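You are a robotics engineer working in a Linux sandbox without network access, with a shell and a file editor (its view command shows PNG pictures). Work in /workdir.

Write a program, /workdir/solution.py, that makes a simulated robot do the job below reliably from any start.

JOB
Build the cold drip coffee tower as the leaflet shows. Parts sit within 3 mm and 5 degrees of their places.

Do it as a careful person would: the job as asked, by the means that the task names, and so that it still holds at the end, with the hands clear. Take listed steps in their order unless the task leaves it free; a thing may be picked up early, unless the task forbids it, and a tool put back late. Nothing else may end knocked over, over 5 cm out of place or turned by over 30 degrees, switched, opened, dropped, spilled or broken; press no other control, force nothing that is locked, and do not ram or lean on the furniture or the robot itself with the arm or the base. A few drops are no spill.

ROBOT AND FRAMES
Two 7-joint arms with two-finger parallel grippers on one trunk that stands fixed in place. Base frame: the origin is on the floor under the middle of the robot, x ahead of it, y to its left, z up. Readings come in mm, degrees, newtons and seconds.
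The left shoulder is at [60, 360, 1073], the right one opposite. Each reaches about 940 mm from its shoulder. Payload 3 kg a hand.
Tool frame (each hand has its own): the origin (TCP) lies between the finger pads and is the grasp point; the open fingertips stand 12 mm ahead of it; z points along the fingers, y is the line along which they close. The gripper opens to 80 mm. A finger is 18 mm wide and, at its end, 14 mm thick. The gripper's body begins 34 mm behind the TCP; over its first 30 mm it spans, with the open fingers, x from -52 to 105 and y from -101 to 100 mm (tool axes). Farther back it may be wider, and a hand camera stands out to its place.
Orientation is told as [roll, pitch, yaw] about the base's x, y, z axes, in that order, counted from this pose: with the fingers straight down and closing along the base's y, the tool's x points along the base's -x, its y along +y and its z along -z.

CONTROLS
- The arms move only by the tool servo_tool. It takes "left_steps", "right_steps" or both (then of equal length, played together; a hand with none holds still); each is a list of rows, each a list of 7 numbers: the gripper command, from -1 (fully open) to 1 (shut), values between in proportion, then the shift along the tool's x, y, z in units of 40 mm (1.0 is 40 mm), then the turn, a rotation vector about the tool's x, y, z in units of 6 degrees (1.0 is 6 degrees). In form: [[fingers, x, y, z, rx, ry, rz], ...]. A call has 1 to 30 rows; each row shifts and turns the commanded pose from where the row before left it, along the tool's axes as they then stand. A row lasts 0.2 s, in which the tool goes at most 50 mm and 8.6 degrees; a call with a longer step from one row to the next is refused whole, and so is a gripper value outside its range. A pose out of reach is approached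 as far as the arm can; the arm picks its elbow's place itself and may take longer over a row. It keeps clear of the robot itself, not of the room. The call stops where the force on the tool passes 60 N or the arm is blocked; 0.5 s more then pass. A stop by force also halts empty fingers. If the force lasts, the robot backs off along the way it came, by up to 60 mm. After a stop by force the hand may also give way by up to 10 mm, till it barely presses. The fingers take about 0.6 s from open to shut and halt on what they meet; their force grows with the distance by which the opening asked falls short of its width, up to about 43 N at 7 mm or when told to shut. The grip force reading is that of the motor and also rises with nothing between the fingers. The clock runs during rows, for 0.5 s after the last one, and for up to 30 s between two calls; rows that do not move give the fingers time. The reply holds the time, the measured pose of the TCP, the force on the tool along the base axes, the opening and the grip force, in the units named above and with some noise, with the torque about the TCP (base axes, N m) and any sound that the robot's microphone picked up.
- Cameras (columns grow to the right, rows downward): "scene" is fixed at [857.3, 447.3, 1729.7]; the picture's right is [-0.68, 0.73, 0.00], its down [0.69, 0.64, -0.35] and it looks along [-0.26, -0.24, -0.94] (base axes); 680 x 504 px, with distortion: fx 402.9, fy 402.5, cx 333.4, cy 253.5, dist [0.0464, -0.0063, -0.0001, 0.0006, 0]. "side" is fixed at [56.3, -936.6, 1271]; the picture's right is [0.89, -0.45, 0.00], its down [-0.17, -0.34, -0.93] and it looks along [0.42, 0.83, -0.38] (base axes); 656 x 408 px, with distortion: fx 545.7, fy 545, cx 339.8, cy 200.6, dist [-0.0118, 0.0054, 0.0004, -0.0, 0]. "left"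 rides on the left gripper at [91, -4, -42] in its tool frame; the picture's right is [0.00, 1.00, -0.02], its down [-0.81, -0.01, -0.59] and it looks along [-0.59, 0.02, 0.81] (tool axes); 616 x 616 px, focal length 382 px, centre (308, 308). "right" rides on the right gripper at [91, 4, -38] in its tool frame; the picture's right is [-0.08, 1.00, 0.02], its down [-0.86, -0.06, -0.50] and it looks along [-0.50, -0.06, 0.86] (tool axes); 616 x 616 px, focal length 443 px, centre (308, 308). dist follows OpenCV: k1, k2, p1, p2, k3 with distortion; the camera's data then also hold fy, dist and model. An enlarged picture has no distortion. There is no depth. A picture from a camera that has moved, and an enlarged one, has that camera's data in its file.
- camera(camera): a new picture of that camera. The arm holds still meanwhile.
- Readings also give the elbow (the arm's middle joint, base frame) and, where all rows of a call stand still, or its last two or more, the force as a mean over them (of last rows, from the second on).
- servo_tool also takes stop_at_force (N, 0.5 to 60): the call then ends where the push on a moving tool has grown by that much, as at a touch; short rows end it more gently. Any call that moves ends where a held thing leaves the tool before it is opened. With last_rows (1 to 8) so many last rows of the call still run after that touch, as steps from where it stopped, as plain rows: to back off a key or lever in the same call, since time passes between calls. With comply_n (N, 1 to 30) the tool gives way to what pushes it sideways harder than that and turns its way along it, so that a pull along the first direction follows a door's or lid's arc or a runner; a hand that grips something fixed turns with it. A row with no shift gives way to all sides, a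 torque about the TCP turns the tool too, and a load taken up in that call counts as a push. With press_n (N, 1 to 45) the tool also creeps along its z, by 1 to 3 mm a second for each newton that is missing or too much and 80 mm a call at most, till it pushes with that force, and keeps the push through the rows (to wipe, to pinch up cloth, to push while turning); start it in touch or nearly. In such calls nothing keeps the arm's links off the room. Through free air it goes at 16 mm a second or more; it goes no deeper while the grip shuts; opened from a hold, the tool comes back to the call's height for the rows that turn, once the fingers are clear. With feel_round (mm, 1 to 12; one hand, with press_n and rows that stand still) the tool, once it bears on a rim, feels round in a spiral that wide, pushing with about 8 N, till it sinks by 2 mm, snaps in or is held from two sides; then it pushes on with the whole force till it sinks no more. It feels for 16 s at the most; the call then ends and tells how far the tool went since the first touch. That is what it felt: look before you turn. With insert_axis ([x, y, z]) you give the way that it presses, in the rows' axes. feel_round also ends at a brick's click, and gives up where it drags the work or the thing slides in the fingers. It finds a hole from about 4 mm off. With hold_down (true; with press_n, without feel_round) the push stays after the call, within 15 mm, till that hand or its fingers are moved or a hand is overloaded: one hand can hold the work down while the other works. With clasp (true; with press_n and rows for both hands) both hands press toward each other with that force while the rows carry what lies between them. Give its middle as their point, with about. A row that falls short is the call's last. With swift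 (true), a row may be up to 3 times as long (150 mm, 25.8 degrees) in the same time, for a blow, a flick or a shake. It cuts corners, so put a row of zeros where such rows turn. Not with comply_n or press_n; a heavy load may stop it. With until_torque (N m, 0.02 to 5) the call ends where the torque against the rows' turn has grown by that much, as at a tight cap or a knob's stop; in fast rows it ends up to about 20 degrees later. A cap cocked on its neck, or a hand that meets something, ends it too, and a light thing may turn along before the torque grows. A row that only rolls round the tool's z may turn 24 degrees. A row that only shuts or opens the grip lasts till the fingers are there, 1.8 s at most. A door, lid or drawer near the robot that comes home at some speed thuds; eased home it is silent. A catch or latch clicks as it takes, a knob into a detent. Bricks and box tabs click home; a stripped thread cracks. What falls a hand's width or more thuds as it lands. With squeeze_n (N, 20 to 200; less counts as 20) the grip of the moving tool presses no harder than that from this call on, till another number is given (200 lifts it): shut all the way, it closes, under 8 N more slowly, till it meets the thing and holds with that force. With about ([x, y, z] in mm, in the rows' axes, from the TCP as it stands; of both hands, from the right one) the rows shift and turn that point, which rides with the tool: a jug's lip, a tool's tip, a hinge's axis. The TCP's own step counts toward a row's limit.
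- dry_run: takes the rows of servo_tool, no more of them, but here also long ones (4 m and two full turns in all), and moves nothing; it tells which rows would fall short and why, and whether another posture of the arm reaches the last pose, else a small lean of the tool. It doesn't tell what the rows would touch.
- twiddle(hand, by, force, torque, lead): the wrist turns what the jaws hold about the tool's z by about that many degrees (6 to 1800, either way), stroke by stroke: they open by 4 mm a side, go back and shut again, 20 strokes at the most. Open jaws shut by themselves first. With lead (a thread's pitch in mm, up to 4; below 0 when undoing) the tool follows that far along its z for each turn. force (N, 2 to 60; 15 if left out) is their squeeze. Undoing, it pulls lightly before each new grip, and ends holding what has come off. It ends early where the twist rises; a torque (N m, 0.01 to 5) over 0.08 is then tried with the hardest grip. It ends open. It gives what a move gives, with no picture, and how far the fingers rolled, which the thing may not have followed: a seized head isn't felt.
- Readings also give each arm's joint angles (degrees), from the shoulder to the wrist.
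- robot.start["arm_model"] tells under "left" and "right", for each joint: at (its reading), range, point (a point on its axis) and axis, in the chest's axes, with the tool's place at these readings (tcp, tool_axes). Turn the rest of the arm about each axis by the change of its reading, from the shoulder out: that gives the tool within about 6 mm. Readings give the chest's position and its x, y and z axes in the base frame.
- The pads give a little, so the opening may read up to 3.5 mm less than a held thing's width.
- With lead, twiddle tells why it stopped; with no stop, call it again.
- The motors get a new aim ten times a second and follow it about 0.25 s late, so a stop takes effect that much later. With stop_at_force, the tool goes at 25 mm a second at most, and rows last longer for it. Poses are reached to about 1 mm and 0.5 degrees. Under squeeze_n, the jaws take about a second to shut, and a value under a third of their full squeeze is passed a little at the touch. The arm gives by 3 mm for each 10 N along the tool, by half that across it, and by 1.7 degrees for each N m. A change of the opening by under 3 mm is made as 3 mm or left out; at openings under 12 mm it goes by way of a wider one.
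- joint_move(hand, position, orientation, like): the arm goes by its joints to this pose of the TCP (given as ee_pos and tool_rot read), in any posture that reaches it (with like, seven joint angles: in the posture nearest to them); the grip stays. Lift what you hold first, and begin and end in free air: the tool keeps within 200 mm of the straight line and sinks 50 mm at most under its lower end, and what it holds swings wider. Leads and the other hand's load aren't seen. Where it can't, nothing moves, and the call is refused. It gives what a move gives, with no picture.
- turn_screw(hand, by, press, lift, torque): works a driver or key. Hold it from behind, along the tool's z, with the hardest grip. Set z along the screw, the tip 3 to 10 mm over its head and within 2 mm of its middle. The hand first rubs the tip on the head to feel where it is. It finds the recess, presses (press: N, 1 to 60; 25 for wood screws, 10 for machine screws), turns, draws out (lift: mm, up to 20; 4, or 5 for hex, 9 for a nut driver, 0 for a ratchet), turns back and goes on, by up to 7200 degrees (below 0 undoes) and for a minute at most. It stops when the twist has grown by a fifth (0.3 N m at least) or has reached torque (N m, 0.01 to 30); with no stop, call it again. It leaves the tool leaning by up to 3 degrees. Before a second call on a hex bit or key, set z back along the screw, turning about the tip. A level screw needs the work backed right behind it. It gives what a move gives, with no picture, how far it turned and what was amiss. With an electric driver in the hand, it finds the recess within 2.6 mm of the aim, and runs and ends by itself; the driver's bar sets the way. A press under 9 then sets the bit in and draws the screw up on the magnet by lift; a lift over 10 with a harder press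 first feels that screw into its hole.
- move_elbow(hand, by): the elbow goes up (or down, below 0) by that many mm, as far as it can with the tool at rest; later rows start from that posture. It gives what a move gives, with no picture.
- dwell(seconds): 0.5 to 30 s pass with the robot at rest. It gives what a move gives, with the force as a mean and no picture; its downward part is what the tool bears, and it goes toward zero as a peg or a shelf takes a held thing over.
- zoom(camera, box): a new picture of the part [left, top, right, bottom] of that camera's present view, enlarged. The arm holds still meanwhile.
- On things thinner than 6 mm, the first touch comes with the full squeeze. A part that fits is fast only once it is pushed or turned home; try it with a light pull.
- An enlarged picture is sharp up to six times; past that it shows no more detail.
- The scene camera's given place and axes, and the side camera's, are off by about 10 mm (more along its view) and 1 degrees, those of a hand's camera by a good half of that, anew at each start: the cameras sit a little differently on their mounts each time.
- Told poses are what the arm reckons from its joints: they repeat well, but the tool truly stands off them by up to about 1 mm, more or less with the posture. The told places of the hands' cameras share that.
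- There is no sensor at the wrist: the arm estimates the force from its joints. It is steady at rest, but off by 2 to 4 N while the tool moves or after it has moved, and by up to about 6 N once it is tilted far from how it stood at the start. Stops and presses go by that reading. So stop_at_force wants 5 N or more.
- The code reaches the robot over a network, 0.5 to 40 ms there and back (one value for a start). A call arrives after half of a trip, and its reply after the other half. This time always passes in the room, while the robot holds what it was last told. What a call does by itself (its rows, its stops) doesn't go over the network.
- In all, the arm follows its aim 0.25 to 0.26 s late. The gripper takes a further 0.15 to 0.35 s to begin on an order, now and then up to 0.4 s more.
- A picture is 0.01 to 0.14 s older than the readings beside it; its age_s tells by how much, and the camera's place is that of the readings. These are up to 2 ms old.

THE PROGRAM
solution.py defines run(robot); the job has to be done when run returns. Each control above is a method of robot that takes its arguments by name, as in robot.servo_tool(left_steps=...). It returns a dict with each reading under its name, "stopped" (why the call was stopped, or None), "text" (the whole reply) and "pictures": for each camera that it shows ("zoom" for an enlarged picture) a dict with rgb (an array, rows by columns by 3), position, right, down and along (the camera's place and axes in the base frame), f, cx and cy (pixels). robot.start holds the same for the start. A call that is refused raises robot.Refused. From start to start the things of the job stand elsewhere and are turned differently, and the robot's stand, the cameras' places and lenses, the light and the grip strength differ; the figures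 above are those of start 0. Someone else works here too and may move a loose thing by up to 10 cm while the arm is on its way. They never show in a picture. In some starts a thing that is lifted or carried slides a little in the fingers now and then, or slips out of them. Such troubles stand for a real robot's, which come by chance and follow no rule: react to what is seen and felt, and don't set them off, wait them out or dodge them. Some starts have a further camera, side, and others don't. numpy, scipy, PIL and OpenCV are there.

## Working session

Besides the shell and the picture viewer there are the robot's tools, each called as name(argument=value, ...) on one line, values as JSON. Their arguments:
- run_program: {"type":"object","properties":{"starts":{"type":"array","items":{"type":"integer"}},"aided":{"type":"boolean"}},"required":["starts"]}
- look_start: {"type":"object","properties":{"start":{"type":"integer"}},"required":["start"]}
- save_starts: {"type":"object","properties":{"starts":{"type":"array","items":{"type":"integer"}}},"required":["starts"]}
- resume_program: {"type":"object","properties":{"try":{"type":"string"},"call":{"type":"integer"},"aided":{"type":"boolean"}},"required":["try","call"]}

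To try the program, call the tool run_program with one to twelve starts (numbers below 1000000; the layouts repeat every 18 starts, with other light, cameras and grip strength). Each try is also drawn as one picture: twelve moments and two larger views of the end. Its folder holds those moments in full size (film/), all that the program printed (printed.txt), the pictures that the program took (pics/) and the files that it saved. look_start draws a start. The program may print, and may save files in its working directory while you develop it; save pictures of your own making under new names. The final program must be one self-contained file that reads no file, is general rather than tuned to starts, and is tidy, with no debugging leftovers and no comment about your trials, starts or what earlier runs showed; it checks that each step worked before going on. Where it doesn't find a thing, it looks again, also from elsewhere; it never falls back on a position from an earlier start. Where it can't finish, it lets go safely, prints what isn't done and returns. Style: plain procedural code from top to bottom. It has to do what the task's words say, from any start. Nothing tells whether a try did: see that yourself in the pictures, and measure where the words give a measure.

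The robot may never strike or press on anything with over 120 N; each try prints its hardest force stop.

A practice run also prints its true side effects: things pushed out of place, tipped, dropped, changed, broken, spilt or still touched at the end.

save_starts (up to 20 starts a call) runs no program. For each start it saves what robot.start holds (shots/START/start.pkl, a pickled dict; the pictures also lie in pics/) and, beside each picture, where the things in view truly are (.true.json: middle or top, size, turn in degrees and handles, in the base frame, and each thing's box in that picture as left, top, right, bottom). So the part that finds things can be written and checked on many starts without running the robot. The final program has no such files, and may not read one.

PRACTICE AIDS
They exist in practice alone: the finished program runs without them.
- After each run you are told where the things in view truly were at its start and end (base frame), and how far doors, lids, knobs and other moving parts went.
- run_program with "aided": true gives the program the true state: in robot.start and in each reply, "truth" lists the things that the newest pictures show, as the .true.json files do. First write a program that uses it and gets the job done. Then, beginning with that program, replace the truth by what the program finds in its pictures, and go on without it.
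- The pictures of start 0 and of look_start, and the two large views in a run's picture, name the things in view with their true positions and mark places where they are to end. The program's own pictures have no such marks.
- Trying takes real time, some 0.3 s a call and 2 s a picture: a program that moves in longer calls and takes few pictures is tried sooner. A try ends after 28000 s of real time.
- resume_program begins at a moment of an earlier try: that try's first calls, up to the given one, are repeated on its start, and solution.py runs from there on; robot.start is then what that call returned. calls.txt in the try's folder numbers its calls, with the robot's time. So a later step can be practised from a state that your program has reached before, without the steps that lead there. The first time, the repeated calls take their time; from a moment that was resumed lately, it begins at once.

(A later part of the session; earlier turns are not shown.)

View /workdir/runs/034_start124/film.png

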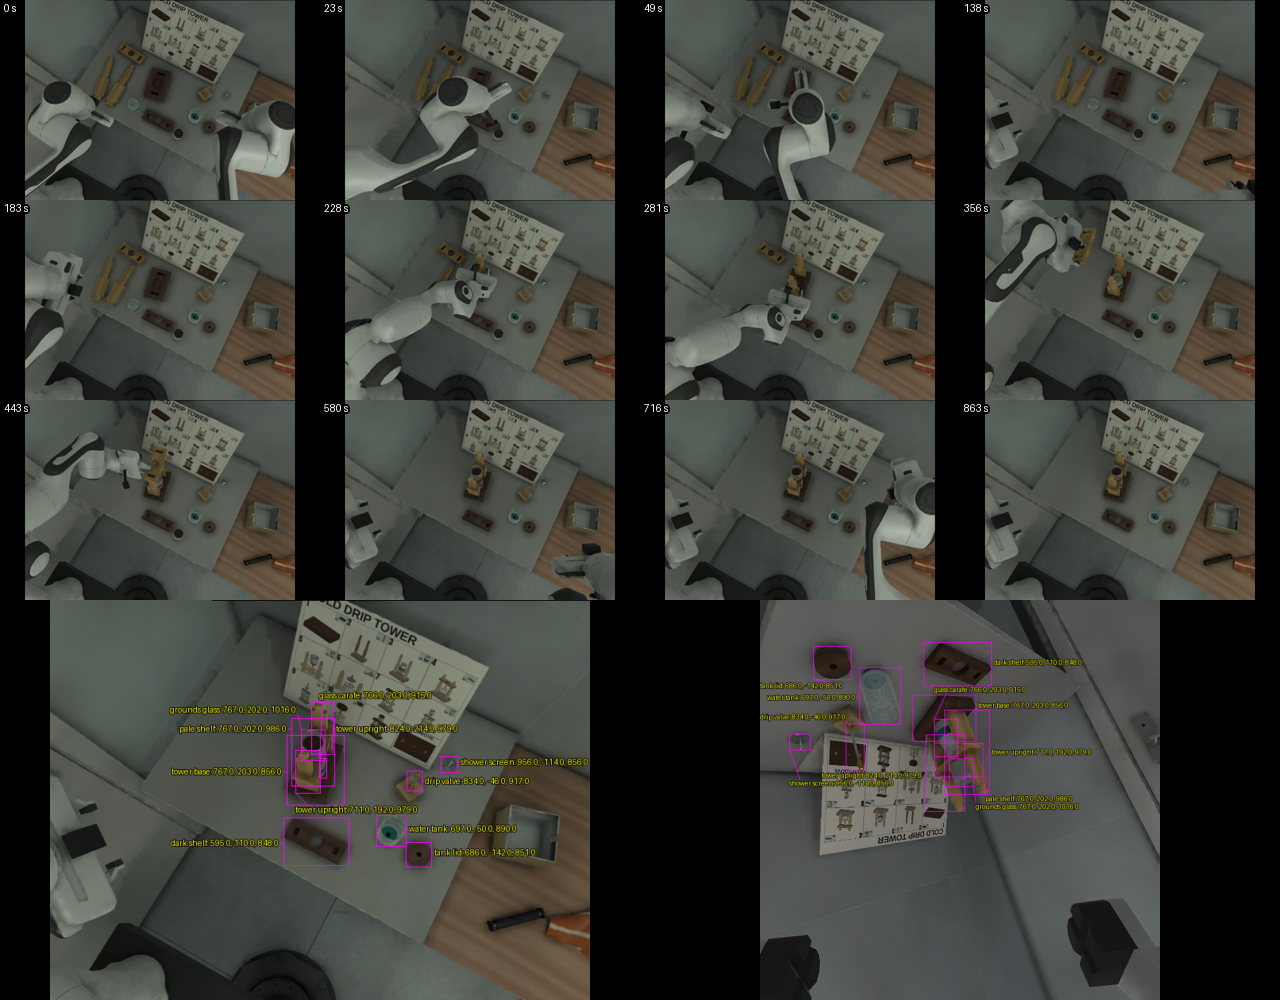

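```bash
cd /workdir && wc -l src/*.py && cat src/5_plan.py && cat fv.py
```

```text
   241 src/1_shapes.py
   212 src/2_vision.py
   249 src/3_survey.py
   306 src/4_arms.py
   335 src/5_plan.py
   129 src/6_moves.py
   235 src/7_sight.py
   293 src/8_job.py
   113 src/dev.py
    43 src/x_base.py
    19 src/x_feel.py
    33 src/x_kin.py
    17 src/x_ref.py
    12 src/x_wr.py
  2237 total
# ---------------------------------------------------------------------------------------------
# Choosing hands and grasps
# ---------------------------------------------------------------------------------------------

# In the leaflet's order: the height of each part's seat over the table, the heights over that seat
# at which it enters a close fit, and the parts that it fits into.
STEPS = {
    "upright": SimpleNamespace(height=7.6, gates=[20.4], mates=["base", "upright"]),
    "carafe": SimpleNamespace(height=23.6, gates=[5], mates=["base", "upright"]),
    "pale shelf": SimpleNamespace(height=122.3, gates=[116.3, 96.3], mates=["upright"]),
    "grounds glass": SimpleNamespace(height=124.3, gates=[12], mates=["pale shelf"]),
    "shower screen": SimpleNamespace(height=166.3, gates=[20], mates=["grounds glass", "pale shelf"]),
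    "dark shelf": SimpleNamespace(height=218.5, gates=[20], mates=["upright"]),
    "water tank": SimpleNamespace(height=220.5, gates=[12], mates=["dark shelf"]),
    "drip valve": SimpleNamespace(height=212.5, gates=[96, 16], mates=["water tank", "dark shelf"]),
    "tank lid": SimpleNamespace(height=301.5, gates=[39, 7], mates=["drip valve", "water tank", "dark shelf"]),
}

UPRIGHTS = ["first upright", "second upright"]
ORDER = UPRIGHTS + list(STEPS)[1:]

# How far the tool is lifted and drawn back just before a grasp, and after letting go.
NEAR, AWAY = (18, 8), (10, 80)

SLANTS, TILTS = range(-45, 46, 15), range(-90, 91, 15)


def grasp(place, width, tilt, cost=0.0):
    """A grasp with the pads' middle at a place in the part's frame, closing along its y and tilted about it."""
    return SimpleNamespace(pose=place @ DOWN @ turn(y=tilt) @ shift(z=-3), width=width, cost=cost)


def pad_drop(tilt):
    """How far the lowest corner of a tilted pad lies under its middle."""
    return 9 * np.cos(np.radians(tilt)) + 8.75 * abs(np.sin(np.radians(tilt)))


def lying_grasps(holds):
    """Across a slim part as it lies on the table. A hold is its place, width, height over the table and cost."""
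    return [grasp(shift(z=z * W.tall) @ turn(y=90) @ shift(z=pad_drop(tilt) + 1.2 - height * W.wide) @ turn(z=yaw),
                  width * W.wide, tilt, cost + (tilt / 50) ** 2)
            for z, width, height, cost in holds for yaw in (0, 180) for tilt in SLANTS]


def upright_grasps():
    """Across an upright, or by its faces."""
    across = lying_grasps(((65, 60, 6, 0.4), (95, 60, 6, 0), (135, 34, 6, 1), (195, 34, 6, 3)))
    return across + [grasp(shift(z=z * W.tall) @ turn(z=90), 12 * W.wide, tilt, cost)
                     for z, cost in ((100, 0), (145, 0.5), (205, 1)) for tilt in TILTS[::2]]


def shelf_grasps(kind):
    """Across a shelf, from its hole to an end or a side, or by its faces."""
    hole, grasps = SHAPES[kind][0].holes[-1].a * W.wide, []
    for tilt in SLANTS:
        height, cost = pad_drop(tilt) + 1.2, (tilt / 50) ** 2
        grasps += [grasp(shift(x * W.wide, 0, height), 60 * W.wide, tilt, cost + abs(x) / 50) for x in (-68, -35, 0, 35, 68)]
        inner = np.sqrt(hole ** 2 - (8.75 / np.cos(np.radians(tilt))) ** 2)
        grasps += [grasp(turn(z=yaw) @ shift(0, side * (outer + inner) / 2, height), outer - inner, tilt, cost + 2.5)
                   for yaw, outer in ((90, 80 * W.wide), (0, 30 * W.wide)) for side in (-1, 1)]
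    faces = ((73, 0, -30), (73, 0, 0), (73, 0, 30), (73, 23, 45), (-73, 23, 135),
             *itertools.product((-33, 33), (21,), (60, 90, 120)))
    return grasps + [grasp(shift(x * W.wide, y * W.wide, 7 * W.tall) @ turn(z=yaw) @ turn(y=90) @ turn(z=roll),
                           14 * W.tall, 0) for x, y, yaw in faces for roll in (-90, 90)]


def round_grasps(kind):
    """Across a round part, from above or from the side."""
    if kind == "shower screen":
        return [grasp(shift(z=20.3 * W.tall + pad_drop(tilt) - abs(tilt) / 30), 7 * W.wide, tilt, (tilt / 30) ** 2)
                for tilt in TILTS]
    if kind == "tank lid":
        return [grasp(shift(z=7.5 * W.tall + pad_drop(tilt)), 62 * W.wide, tilt, (tilt / 70) ** 2) for tilt in TILTS]
    holds = {"carafe": [(30, 60, 0.5)], "grounds glass": [(52, 54, 0), (24, 54, 0.5)],
             "water tank": [(76, 62, 0), (40, 62, 0.5)], "drip valve": [(118, 12, 0), (65, 6, 0.5)]}[kind]
    grasps = [grasp(shift(z=z * W.tall), width * W.wide, tilt, cost) for z, width, cost in holds for tilt in TILTS]
    if kind == "carafe":
        # By the neck, clear of the shoulder. Only the fingers' thin ends may fit between the uprights.
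        grasps += [grasp(shift(short * np.sign(tilt), 0, 67 * W.tall + pad_drop(tilt)), 48.6 * W.wide, tilt, short / 6)
                   for tilt in TILTS for short in (0, 2.5, 5) if abs(tilt) > 40 or not short]
    return grasps + lying_grasps(((118, 12, 6.2, 1), (70, 6, 7.8, 1.5)) if kind == "drip valve" else ())


def overturned_grasps(kind):
    """Across a round part from below, for one that has fallen over."""
    z, width = {"carafe": (14, 60), "grounds glass": (21, 54), "shower screen": (1.5, 45), "water tank": (21, 62),
                "drip valve": (16, 10), "tank lid": (7.5, 62)}[kind]
    return [grasp(shift(z=z * W.tall), width * W.wide, 180 + tilt, 1) for tilt in TILTS]


def grasps_of(item):
    """The grasps in which the open hand clears the part itself."""
    grasps = (upright_grasps() if item.kind == "upright" else
              shelf_grasps(item.kind) if item.kind.endswith("shelf") else round_grasps(item.kind))
    if item.solids[0].round and lean(item.pose) > 60:
        grasps += overturned_grasps(item.kind)
    spheres = np.hstack(hand_spheres("left", np.array([option.pose for option in grasps]), open_for(grasps)))
    clear = gaps(spheres, [moved(item, np.eye(4))]) > 1.5
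    return [option for option, free in zip(grasps, clear) if free and option.width < 76]


def symmetries(kind, step=15):
    """The turns that leave a part as it is."""
    return np.array([turn(z=yaw) for yaw in range(0, 360, step if SHAPES[kind][0].round else 180)])


def open_for(grasps, spare=8):
    return np.array([min(max(option.width, 8) + spare, 80) for option in grasps])


def spare_in_seat(name):
    """How much wider than a part the fingers are reckoned with at its seat. The uprights yield a little."""
    return -2 if name == "carafe" else 3


def raised(poses, height, back=0.0):
    """Tool poses lifted and drawn back along the tool."""
    return shift(z=height) @ poses @ shift(z=-back)


def seat_of(name):
    return W.items["base"].pose @ shift(W.sides.get(name, 0) * SLOT * W.wide, 0, STEPS[W.items[name].kind].height * W.tall)


def over_seat(name):
    return W.items[name].pose[2, 3] - seat_of(name)[2, 3]


def on_tower(name):
    """Whether a part is somewhere on the way down into its seat."""
    off = inverse(seat_of(name)) @ W.items[name].pose
    return length(off[:2, 3]) < 16 and -5 < off[2, 3] < hover_height(W.items[name].kind) and lean(off) < 20


def kit_without(*names):
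    return [item for name, item in W.items.items() if name not in names]


def surroundings(*names):
    return kit_without(*names) + W.fixtures


def obstacles_for(hand, name):
    """What is in a hand's way while it handles a part and the other hand watches."""
    angles = W.post[other(hand)]
    return surroundings(name) + robot_things(other(hand), tool_at(other(hand), angles), angles, 80)


def best_turns(hand, grasps, turns, costs, ends):
    """For each grasp, the cheapest of its symmetric turns."""
    best = costs.reshape(len(grasps), -1).argmin(axis=1)
    return [SimpleNamespace(hand=hand, grasp=option, turn=turns[k], cost=costs[row * len(turns) + k] + option.cost / 2,
                            angles=ends[row * len(turns) + k]) for row, (option, k) in enumerate(zip(grasps, best))]


def pick_options(hand, name, grasps, places):
    """For each grasp, the best way to take a part with it, on the way to the posture in which it is placed."""
    item = W.items[name]
    turns = symmetries(item.kind)
    tools = np.concatenate([item.pose @ turns @ option.pose for option in grasps])
    stations = ((0, 0), (3, 25), AWAY) if on_tower(name) else ((0, 0), (50, 0), NEAR, (45, 35))
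    paths = np.stack([raised(tools, *station) for station in stations], axis=1)
    openings = np.repeat(open_for(grasps, spare_in_seat(name) if on_tower(name) else 8), len(turns))
    costs, ends = judge_paths(hand, paths, openings, obstacles_for(hand, name))
    onward = np.repeat([move.angles if np.isfinite(move.cost) else EASY_POSTURE for move in places], len(turns), axis=0)
    return best_turns(hand, grasps, turns, costs + (span(ends, onward) / 120) ** 2, ends)


def hover_height(kind):
    return STEPS[kind].gates[0] * W.tall + 6


def crowding(tools, widths):
    """The cost of the fingers' thick backs coming close to the uprights, which have a little play in their slots."""
    back = np.array([(x, min(18.1 - 0.36 * z, 26.3), z, 0) for x in (-10, 10) for z in range(-34, 11)])
    spheres = np.hstack([carried(tools @ [turn(z=yaw) @ shift(y=width / 2) for width in widths], back) for yaw in (0, 180)])
    gap = gaps(spheres, [W.items[name] for name in UPRIGHTS])
    return np.where(gap < -2, np.inf, 12 * np.maximum(-gap, 0) ** 2)


def place_options(hand, name, grasps, spot):
    """For each grasp, the best way to put a part into its seat, or down on a spot of the table if one is given."""
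    item = W.items[name]
    turns = symmetries(item.kind)
    seat, hover = (seat_of(name), hover_height(item.kind)) if spot is None else (spot, 20)
    tools = np.concatenate([seat @ turns @ option.pose for option in grasps])
    stations = (0, 0), (3, 25), AWAY, (hover / 2, 0), (hover, 0), (hover + 10, 30), (hover + 25, 80)
    paths = np.stack([raised(tools, *station) for station in stations], axis=1)
    openings = np.repeat(open_for(grasps, spare_in_seat(name)), len(turns))
    costs, ends = judge_paths(hand, paths, openings, obstacles_for(hand, name))
    live, spheres = np.flatnonzero(np.isfinite(costs)), spheres_in([moved(item, seat)])
    for station in (-2, -1) if len(live) else ():
        load = carried(paths[live, station] @ inverse(tools[live]), spheres)
        costs[live] += tightness(gaps(load, surroundings(name)), 4) / 2
    if name == "carafe" and len(live):
        costs[live] += crowding(tools[live], openings[live] + 2)
    return best_turns(hand, grasps, turns, costs, ends)


def cheapest(options, count):
    return sorted((option for option in options if np.isfinite(option.cost)), key=lambda option: option.cost)[:count]


def pairings(kind, giver, given, grasps):
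    """For each grasp, its cheapest turn in which the other hand can take the part from the giver."""
    turns, taker = symmetries(kind, 45), other(giver)
    tools = np.concatenate([inverse(given.pose) @ turns @ option.pose for option in grasps])
    opening, openings = open_for([given])[0], np.repeat(open_for(grasps), len(turns))
    in_the_way = wrist_things(giver) + finger_things(-1, opening) + finger_things(1, opening)
    gap = np.min([gaps(np.hstack(hand_spheres(taker, poses, openings)), in_the_way)
                  for poses in (tools, tools @ shift(z=-40), shift(z=40) @ tools)], axis=0)
    costs = 2 * tightness(gap, 4) + 4 * np.maximum(tools[:, 2, 2], 0) ** 2
    return best_turns(taker, grasps, turns, costs, tools)


def meeting(name, giver, given, taken):
    """Where in the air two hands best meet with these grasps: the giver's and the taker's postures and the cost."""
    item, taker, count = W.items[name], other(giver), 300
    level = item.solids[0].round and lean(item.pose) < 30
    rotations = Rotation.from_quat(W.random.normal(size=(count, 4)) * ((0, 0, 1, 1) if level else 1))
    places = W.random.uniform((450, -200, W.table + 110), (760, 260, W.table + 400), (3 * count, 3))
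    places = places[np.argsort(peril(name, places) + W.random.uniform(0, 2.5, 3 * count))[:count]]
    poses = np.array([frame(rotation, place) for rotation, place in zip(rotations.as_matrix(), places)])
    poses = poses @ shift(*-ball(moved(item, np.eye(4)))[0])
    offers, takes = poses @ given.pose, poses @ taken.turn @ taken.grasp.pose
    opening = np.full(count, 80.0)
    giving = judge_paths(giver, np.stack([offers @ shift(z=-60), offers], axis=1), opening, surroundings(name))
    taking = judge_paths(taker, np.stack([takes, takes @ shift(z=-60)], axis=1), opening, surroundings(name))
    load = carried(poses, spheres_in([moved(item, np.eye(4))]))
    room = np.minimum(gaps(load, surroundings(name)), heights(load))
    found, costs = [], giving[0] + taking[0] + 2 * peril(name, places) + 2 * tightness(room, 15)
    for k in np.argsort(costs)[:5]:
        cost = costs[k]
        for first, second, angles, across in ((giver, taker, giving[1][k], taking[1][k]),
                                              (taker, giver, taking[1][k], giving[1][k])):
            body = robot_things(first, (offers if first == giver else takes)[k], angles, 80)
            cost += 2 * tightness(gaps(arm_spheres(second, across[None]), body), 15)[0]
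        found.append(SimpleNamespace(**{**vars(taken), "cost": cost / 2, "offer": giving[1][k], "angles": taking[1][k]}))
    return min(found, key=lambda option: option.cost)


def letdowns(move):
    """How often this hand and much the same grasp have been tried in vain in the present step."""
    return sum(tried.hand == move.hand and length((tried.grasp.pose - move.grasp.pose) @ (0, 0, -30, 1)) < 12
               for tried in W.tried)


def plan(name, spot=None):
    """The cheapest way to get a part to its seat or a spot, as a pick, any handovers and the placing, and its cost."""
    item = W.items[name]
    grasps = grasps_of(item)
    picks, places, ways = {}, {}, []
    for hand in HANDS:
        own = [W.held[hand]] if hand in W.held else []
        places[hand] = place_options(hand, name, own + grasps, spot)
        picks[hand] = ([SimpleNamespace(hand=hand, grasp=option, cost=0.0) for option in own] if W.held else
                       pick_options(hand, name, grasps, places[hand]))
        ways += zip(picks[hand], places[hand])

    def total(way):
        return sum(move.cost + 0.4 * letdowns(move) for move in way) + 1.5 * (len(way) - 2) if way else np.inf

    best = min(ways, key=total)
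    if on_tower(name) and not W.held and spot is None:
        return ((best[0], best[0]) if np.isfinite(total(best)) else ()), 0.0
    for handovers in (1, 2):
        if total(best) < 3 + 3 * handovers:
            break
        ways = []
        for hand in HANDS:
            ends = cheapest(places[other(hand) if handovers == 1 else hand], 14 if handovers == 1 else 4)
            backward = [pairings(item.kind, hand, end.grasp, grasps) for end in ends if handovers == 2]
            for pick in cheapest(picks[hand], 12 // handovers if ends else 0):
                if handovers == 1:
                    passes = pairings(item.kind, hand, pick.grasp, [end.grasp for end in ends])
                    ways += [(pick, taken, end) for taken, end in zip(passes, ends)]
                    continue
                passes = pairings(item.kind, hand, pick.grasp, grasps)
                ways += [(pick, taken, SimpleNamespace(hand=hand, grasp=end.grasp, turn=inverse(back.turn), cost=back.cost), end)
                         for end, backs in zip(ends, backward) for taken, back in zip(passes, backs)]
        for way in sorted(ways, key=total)[:6]:
            if total(way) + handovers < total(best):
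                met = [meeting(name, before.hand, before.grasp, taken) for before, taken in zip(way, way[1:-1])]
                for move, taken in zip(met, way[1:]):
                    move.cost += taken.cost
                best = min(best, (way[0], *met, way[-1]), key=total)
    return (best if np.isfinite(total(best)) else ()), total(best)


def cost_in_turn(name, pose):
    """What it will cost to install a part from a pose, once the parts before it are in place."""
    items, held = W.items, W.held
    W.items = {**items, **{key: moved(items[key], seat_of(key)) for key in ORDER[:ORDER.index(name)]}}
    W.items[name], W.held = moved(items[name], pose), {}
    cost = plan(name)[1]
    W.items, W.held = items, held
    return cost


def free_spots(name):
    """Poses in which a part could rest on the table, the roomiest first."""
    item = resting(W.items[name].kind, RESTS[W.items[name].kind][0])
    poses = np.array([shift(*cell) @ turn(z=W.random.uniform(0, 360)) @ item.pose
                      for cell in W.random.choice(FLOOR_PLAN[W.inward > 30], 500)])
    spheres = carried(poses, spheres_in([moved(item, np.eye(4))]))
    room = np.minimum(gaps(spheres, surroundings(name)), (on_floor_plan(W.inward, spheres) - spheres[..., 3]).min(axis=1))
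    spots = []
    for k in np.argsort(-room):
        if room[k] > 12 and all(length(poses[k, :3, 3] - spot[:3, 3]) > 40 for spot in spots):
            spots.append(poses[k])
    return spots[:14]


def plan_relay(name, cost):
    """A spot on the table by way of which a part is installed for less than this cost, and the way there."""
    best = None, ()
    for onward, spot in sorted(((cost_in_turn(name, spot), spot) for spot in free_spots(name)), key=lambda pair: pair[0]):
        if onward + 4 < cost:
            way, there = plan(name, spot)
            if there + onward + 3 < cost:
                cost, best = there + onward + 3, (spot, way)
    return best


def order_uprights():
    """Name the uprights, and give them their slots, in the order that is easiest."""
    lying, choices = [W.items[name] for name in UPRIGHTS], []
    for pair, side in itertools.product((lying, lying[::-1]), (-1, 1)):
        W.items.update(zip(UPRIGHTS, pair))
        W.sides = dict(zip(UPRIGHTS, (side, -side)))
        choices.append((sum(min(cost_in_turn(name, W.items[name].pose), 30) for name in UPRIGHTS), pair, W.sides))
    _, pair, W.sides = min(choices, key=lambda choice: choice[0])
    W.items.update(zip(UPRIGHTS, pair))


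"python3 fv.py run_dir fit# ... -> v/f.png"
from off import *
def loadrun(d):
    d='/workdir/runs/'+d; L=pickle.load(open(d+'/dev.pkl','rb'));vars(W).update(L['end']);W.arms={};W.tried=[];W.post_aim=getattr(W,'post_aim',{});vars(W).update(L['room'] if isinstance(L['room'],dict) else {})
    for h in HANDS: learn_arm(h,L['start'])
    L['files']=sorted((f for f in glob.glob(d+'/pics/*.png') if not f.split('/')[-1].startswith('000_')),key=lambda f:int(f.split('/')[-1].split('_')[0]))
    return L
def withrgb(L,v):
    v.rgb=cv2.imread(L['files'][v.n])[...,::-1].copy();return v
if __name__=='__main__':
    ims=[]
    for a in sys.argv[1:]:
        if 'start' in a: L=loadrun(a);continue
        V,items,others,spread,pivot,res=L['fits'][int(a)]
        ims+=[cv2.resize(draw(withrgb(L,v),res,others,crop=False),(600,600),interpolation=cv2.INTER_AREA) for v in V]
    n=2 if len(ims)<=4 else 3
    ims+=[ims[0]*0]*(-len(ims)%n)
    im=np.vstack([np.hstack(ims[k:k+n]) for k in range(0,len(ims),n)])
    cv2.imwrite('/workdir/v/f.png',im if n==2 else cv2.resize(im,None,fx=.8,fy=.8,interpolation=cv2.INTER_AREA))
```

```bash
cd /workdir && cat src/8_job.py
```

```text
# ---------------------------------------------------------------------------------------------
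# The job
# ---------------------------------------------------------------------------------------------

# Offsets at which a close fit is tried, and how many setbacks are borne.
PECKS = [(0, 0), (0, 0), (1.5, 1), (-1.5, 1), (0, -2), (-3, -1), (3, -1), (0, 3.5)]
PATIENCE = 12
AWKWARD = 12


def grip(name, move):
    """Close on a part, and tell from the opening whether it is held."""
    set_opening(move.hand, 0)
    if not -4.5 < W.reply[move.hand + "_gripper_width"] - move.grasp.width < (1.2 if name == "carafe" else 3.5):
        set_opening(move.hand, open_for([move.grasp])[0])
        return False
    W.held[move.hand] = SimpleNamespace(**vars(move.grasp), name=name, hand=move.hand)
    return True


def let_go(hand, lift, back):
    """Open just enough to free the part, least of all between the uprights or in a narrow glass, and draw back."""
    name, tool = W.held.pop(hand).name, tool_now(hand)
    spare = {"carafe": np.interp(W.wide, (0.95, 1.1), (3.3, 4.5)),
             "shower screen": np.interp(W.wide, (0.85, 0.95), (3.8, 7))}.get(name, 6)
    set_opening(hand, W.reply[hand + "_gripper_width"] + spare)
    glide(hand, raised(tool, lift, back), 6)


def pick(name, move):
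    """Take a part, looking at it twice on the way in, and lift it unless it is on the tower."""
    hand, item, in_tower = move.hand, W.items[name], on_tower(name)
    leaning = abs(lean(item.pose) - np.array(RESTS[item.kind])).min() > 0.5
    spread = [2, 2, 0.6, leaning, leaning, 2 * (20 < lean(item.pose) < 160 or not item.solids[0].round)]
    set_opening(hand, open_for([move.grasp], spare_in_seat(name) + 3.5 if in_tower else 8)[0])
    travel(hand, move.angles)
    command("dwell", seconds=0.5)
    start = tool_now(hand)
    for station, step in (((3, 25) if in_tower else NEAR, 5), ((0, 0), 2)):
        seen = any(refit([look(camera, ball(item)[0], ball(item)[1] + 30)], name, spread, beyond=doubt)
                   for camera, doubt in ((hand, 0), (other(hand), 5), ("scene", 8)))
        target = raised(W.items[name].pose @ move.turn @ move.grasp.pose, *station)
        if not seen or misfit(name, item.pose)[0] > 10 or glide(hand, target, step, force=6):
            glide(hand, start, 6)
            raise Setback(f"the {name} is not where it was")
    if not grip(name, move):
        glide(hand, start, 6)
        raise Setback(f"the fingers missed the {name}")
    if not in_tower:
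        glide(hand, raised(tool_now(hand), 50), 4)


def hand_over(name, move):
    taker, giver = move.hand, other(move.hand)
    travel(giver, move.offer)
    command("dwell", seconds=0.5)
    sight_held(giver)
    set_opening(taker, open_for([move.grasp], 12)[0])
    travel(taker, move.angles)
    command("dwell", seconds=0.5)
    refit([look(taker)], name, [2, 2, 2, 0.5, 0.5, 0.5], tool_now(taker))
    target = W.items[name].pose @ move.turn @ move.grasp.pose
    glide(taker, raised(target, 0, 35), 5, force=7)
    if glide(taker, target, 3, force=7) or not grip(name, move):
        glide(taker, raised(target, 0, 60))
        raise Setback(f"the other hand missed the {name}")
    let_go(giver, 0, 60)
    travel(giver, W.post[giver])


def sight_held(hand):
    """Measure how a part sits in the fingers. Where it has slid far, the way ahead has to be planned anew."""
    name = W.held[hand].name
    before = W.items[name]
    views = [look(camera, ball(before)[0], ball(before)[1] + 40) for camera in (hand, other(hand), "scene")]
    refit(views, name, PLAY, tool_now(hand))
    if max(misfit(name, before.pose)) > 6:
        raise Setback(f"the {name} has slid in the fingers")


def line_up(name, move, offset):
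    """Bring a held part to an offset from its seat, looking and correcting until it is there."""
    for _ in range(4):
        sight_joint(name, move.hand)
        goal = seat_of(name) @ shift(*offset) @ move.turn
        if max(misfit(name, tool_now(move.hand) @ inverse(move.grasp.pose))) > 7:
            raise Setback(f"the {name} has slid in the fingers")
        if max(misfit(name, goal)) < 3:
            return settle(move.hand, goal @ W.held[move.hand].pose)
        glide(move.hand, goal @ W.held[move.hand].pose, 5, force=8)
    raise Setback(f"the {name} does not come over its seat")


def is_past(name, gate):
    return over_seat(name) < max(gate - 7, 0.62 * gate)


def enter(name, move, gate):
    """Ease a held part into a close fit. Where it lands on the rim, feel for the way in, or else begin anew."""
    hand, rim, shallow = move.hand, gate, gate < 10
    for x, y in PECKS:
        line_up(name, move, (x, y, max(rim, gate) + 3.5))
        down = over_seat(name) + 8.5 - (0 if shallow else gate)
        if not glide(hand, raised(tool_now(hand), -down), 0.5, force=7) or is_past(name, gate):
            return
        rim = over_seat(name)
        feel_down(hand)
        if is_past(name, gate) or (shallow and over_seat(name) < rim - 2.5):
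            return correct(W.built, shift(*(W.items[name].pose - seat_of(name))[:2, 3]))
        glide(hand, raised(tool_now(hand), max(rim, gate) + 4 - over_seat(name)), 3)
    raise Setback(f"the {name} does not go into its seat")


def insert(name, move):
    """Lower a held part through its close fits until the seat bears it, and see that it is there."""
    hand = move.hand
    for gate in W.tall * np.array(STEPS[W.items[name].kind].gates):
        if not is_past(name, gate):
            enter(name, move, gate)
    for _ in range(3):
        seated = raised(tool_now(hand), -over_seat(name))
        if over_seat(name) > 1.5 and (over_seat(name) < 4 or not glide(hand, raised(seated, 3), 3, force=7)):
            glide(hand, raised(seated, -6), 0.5, force=5)
        sight_joint(name, hand)
        note("before release", name, move)
        if over_seat(name) < np.clip(0.5 * gate, 3.3, 9):
            return
        settle(hand, shift(z=over_seat(name) + 1.5) @ seat_of(name) @ move.turn @ W.held[hand].pose)
    raise Setback(f"the {name} sticks above its seat")


def is_seated(name, turned=np.eye(4)):
    """Whether a part is in its seat. It cannot truly be lower than that, whatever the cameras say."""
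    distance, angle = misfit(name, shift(z=np.clip(over_seat(name), -3, 0)) @ seat_of(name) @ turned)
    return distance < 3.3 and angle < 4


def place(name, move):
    hand = move.hand
    if not on_tower(name):
        travel(hand, move.angles)
    command("dwell", seconds=0.5)
    try:
        insert(name, move)
    except Setback:
        if hand in W.held:
            glide(hand, raised(tool_now(hand), max(hover_height(W.items[name].kind) - over_seat(name), 0)), 4, force=12)
        glide(hand, raised(tool_now(hand), 25, 80), 5, force=12)
        raise
    let_go(hand, *AWAY)
    sight_joint(name, hand)
    note("after release", name, move)
    if not is_seated(name, move.turn):
        raise Setback(f"the {name} sits askew")


def lay_down(name, move, spot):
    hand = move.hand
    travel(hand, move.angles)
    command("dwell", seconds=0.5)
    sight_held(hand)
    target = spot @ move.turn @ W.held[hand].pose
    if glide(hand, raised(target, 30), 5, force=7) or glide(hand, raised(target, 6), 3, force=7):
        glide(hand, raised(tool_now(hand), 50))
        raise Setback(f"there is no room to put the {name} down")
    glide(hand, raised(target, -6), 0.5, force=5)
    let_go(hand, 25, 50)
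    W.items[name] = moved(W.items[name], spot)


def fetch(name, way):
    """Get a part into the hand and the grasp in which it is to be placed."""
    W.at_hand = name
    if not way:
        raise Setback(f"no free way was found for the {name}")
    W.tried += way
    travel(other(way[0].hand), W.post[other(way[0].hand)])
    if not W.held:
        pick(name, way[0])
    for move in way[1:-1]:
        hand_over(name, move)


def relay(name, cost):
    """Move a part that is awkward to install from where it is to a better spot. Tells whether it did."""
    spot, way = plan_relay(name, cost) if cost > AWKWARD else (None, ())
    if way:
        fetch(name, way)
        lay_down(name, way[-1], spot)
        W.tried = []
    return bool(way)


def put_aside():
    """Put whatever is held down on a free spot."""
    for name in {hold.name for hold in W.held.values()}:
        if not relay(name, np.inf):
            raise Setback(f"no spot was found for the {name}")


def install(name):
    if any(hold.name != name for hold in W.held.values()):
        put_aside()
    if W.held or not is_seated(name):
        way, cost = plan(name)
        if relay(name, cost):
            way, cost = plan(name)
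        fetch(name, way)
        place(name, way[-1])
    W.items[name] = moved(W.items[name], seat_of(name))
    W.built.append(name)
    W.tried = []


def make_way(name):
    """Move a part early if it will be awkward to take once the tower has grown."""
    put_aside()
    relay(name, np.mean([cost_in_turn(name, shift(x, y) @ W.items[name].pose) for x, y in ((3, 0), (-2, 3), (-2, -3))]))


def take_stock():
    """See where the tower is and that its parts are in place, and find again a part that got away."""
    missed = sight_tower()
    if "base" in missed:
        search("base")
        missed = sight_tower()
    if not W.held and W.at_hand not in W.built:
        missed.append(W.at_hand)
    for name in sorted(set(missed) - {"base"}, key=ORDER.index):
        search(name)
        if name in W.built and not is_seated(name):
            W.built.remove(name)


def still_to_do():
    return [name for name in ORDER if name not in W.built]


def build(doubtful):
    """Install the parts in the leaflet's order, taking stock after each setback and at the end."""
    waiting = ORDER[2:]
    for attempt in range(PATIENCE):
        try:
            while doubtful:
                search(doubtful.pop(0))
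            if not W.sides:
                order_uprights()
            if attempt:
                take_stock()
            if not still_to_do():
                return
            while waiting:
                make_way(waiting[0])
                del waiting[0]
            for name in still_to_do():
                install(name)
        except (Setback, W.robot.Refused) as setback:
            print("Setback:", setback)


def withdraw():
    """Put down whatever is still held, and take the hands clear."""
    try:
        put_aside()
    except Setback:
        for hand in list(W.held):
            glide(hand, raised(tool_now(hand), W.table - tool_now(hand)[2, 3]), 3, force=6)
            let_go(hand, 25, 50)
    stand_back()


def begin(robot):
    vars(W).clear()
    W.robot, W.reply, W.random, W.lens = robot, robot.start, np.random.default_rng(0), robot.start["pictures"]
    W.arms, W.told_mount, W.post, W.post_aim = {}, {}, {}, {}
    W.items, W.sides, W.held, W.tried, W.built, W.at_hand = {}, {}, {}, [], ["base"], "base"
    W.grip, W.trim = {hand: -1.0 for hand in HANDS}, {hand: np.zeros(13) for hand in HANDS}
    W.scene, W.table = camera_pose(W.lens["scene"]), 0.0
    for hand in HANDS:
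        learn_arm(hand, robot.start)
        W.told_mount[hand] = inverse(tool_now(hand)) @ camera_pose(W.lens[hand])


def run(robot):
    begin(robot)
    try:
        build(survey())
        withdraw()
    except (Setback, robot.Refused) as setback:
        print("Setback:", setback)
    print("Not done: " + ", ".join(still_to_do()) if still_to_do() else "The tower is built.")
```

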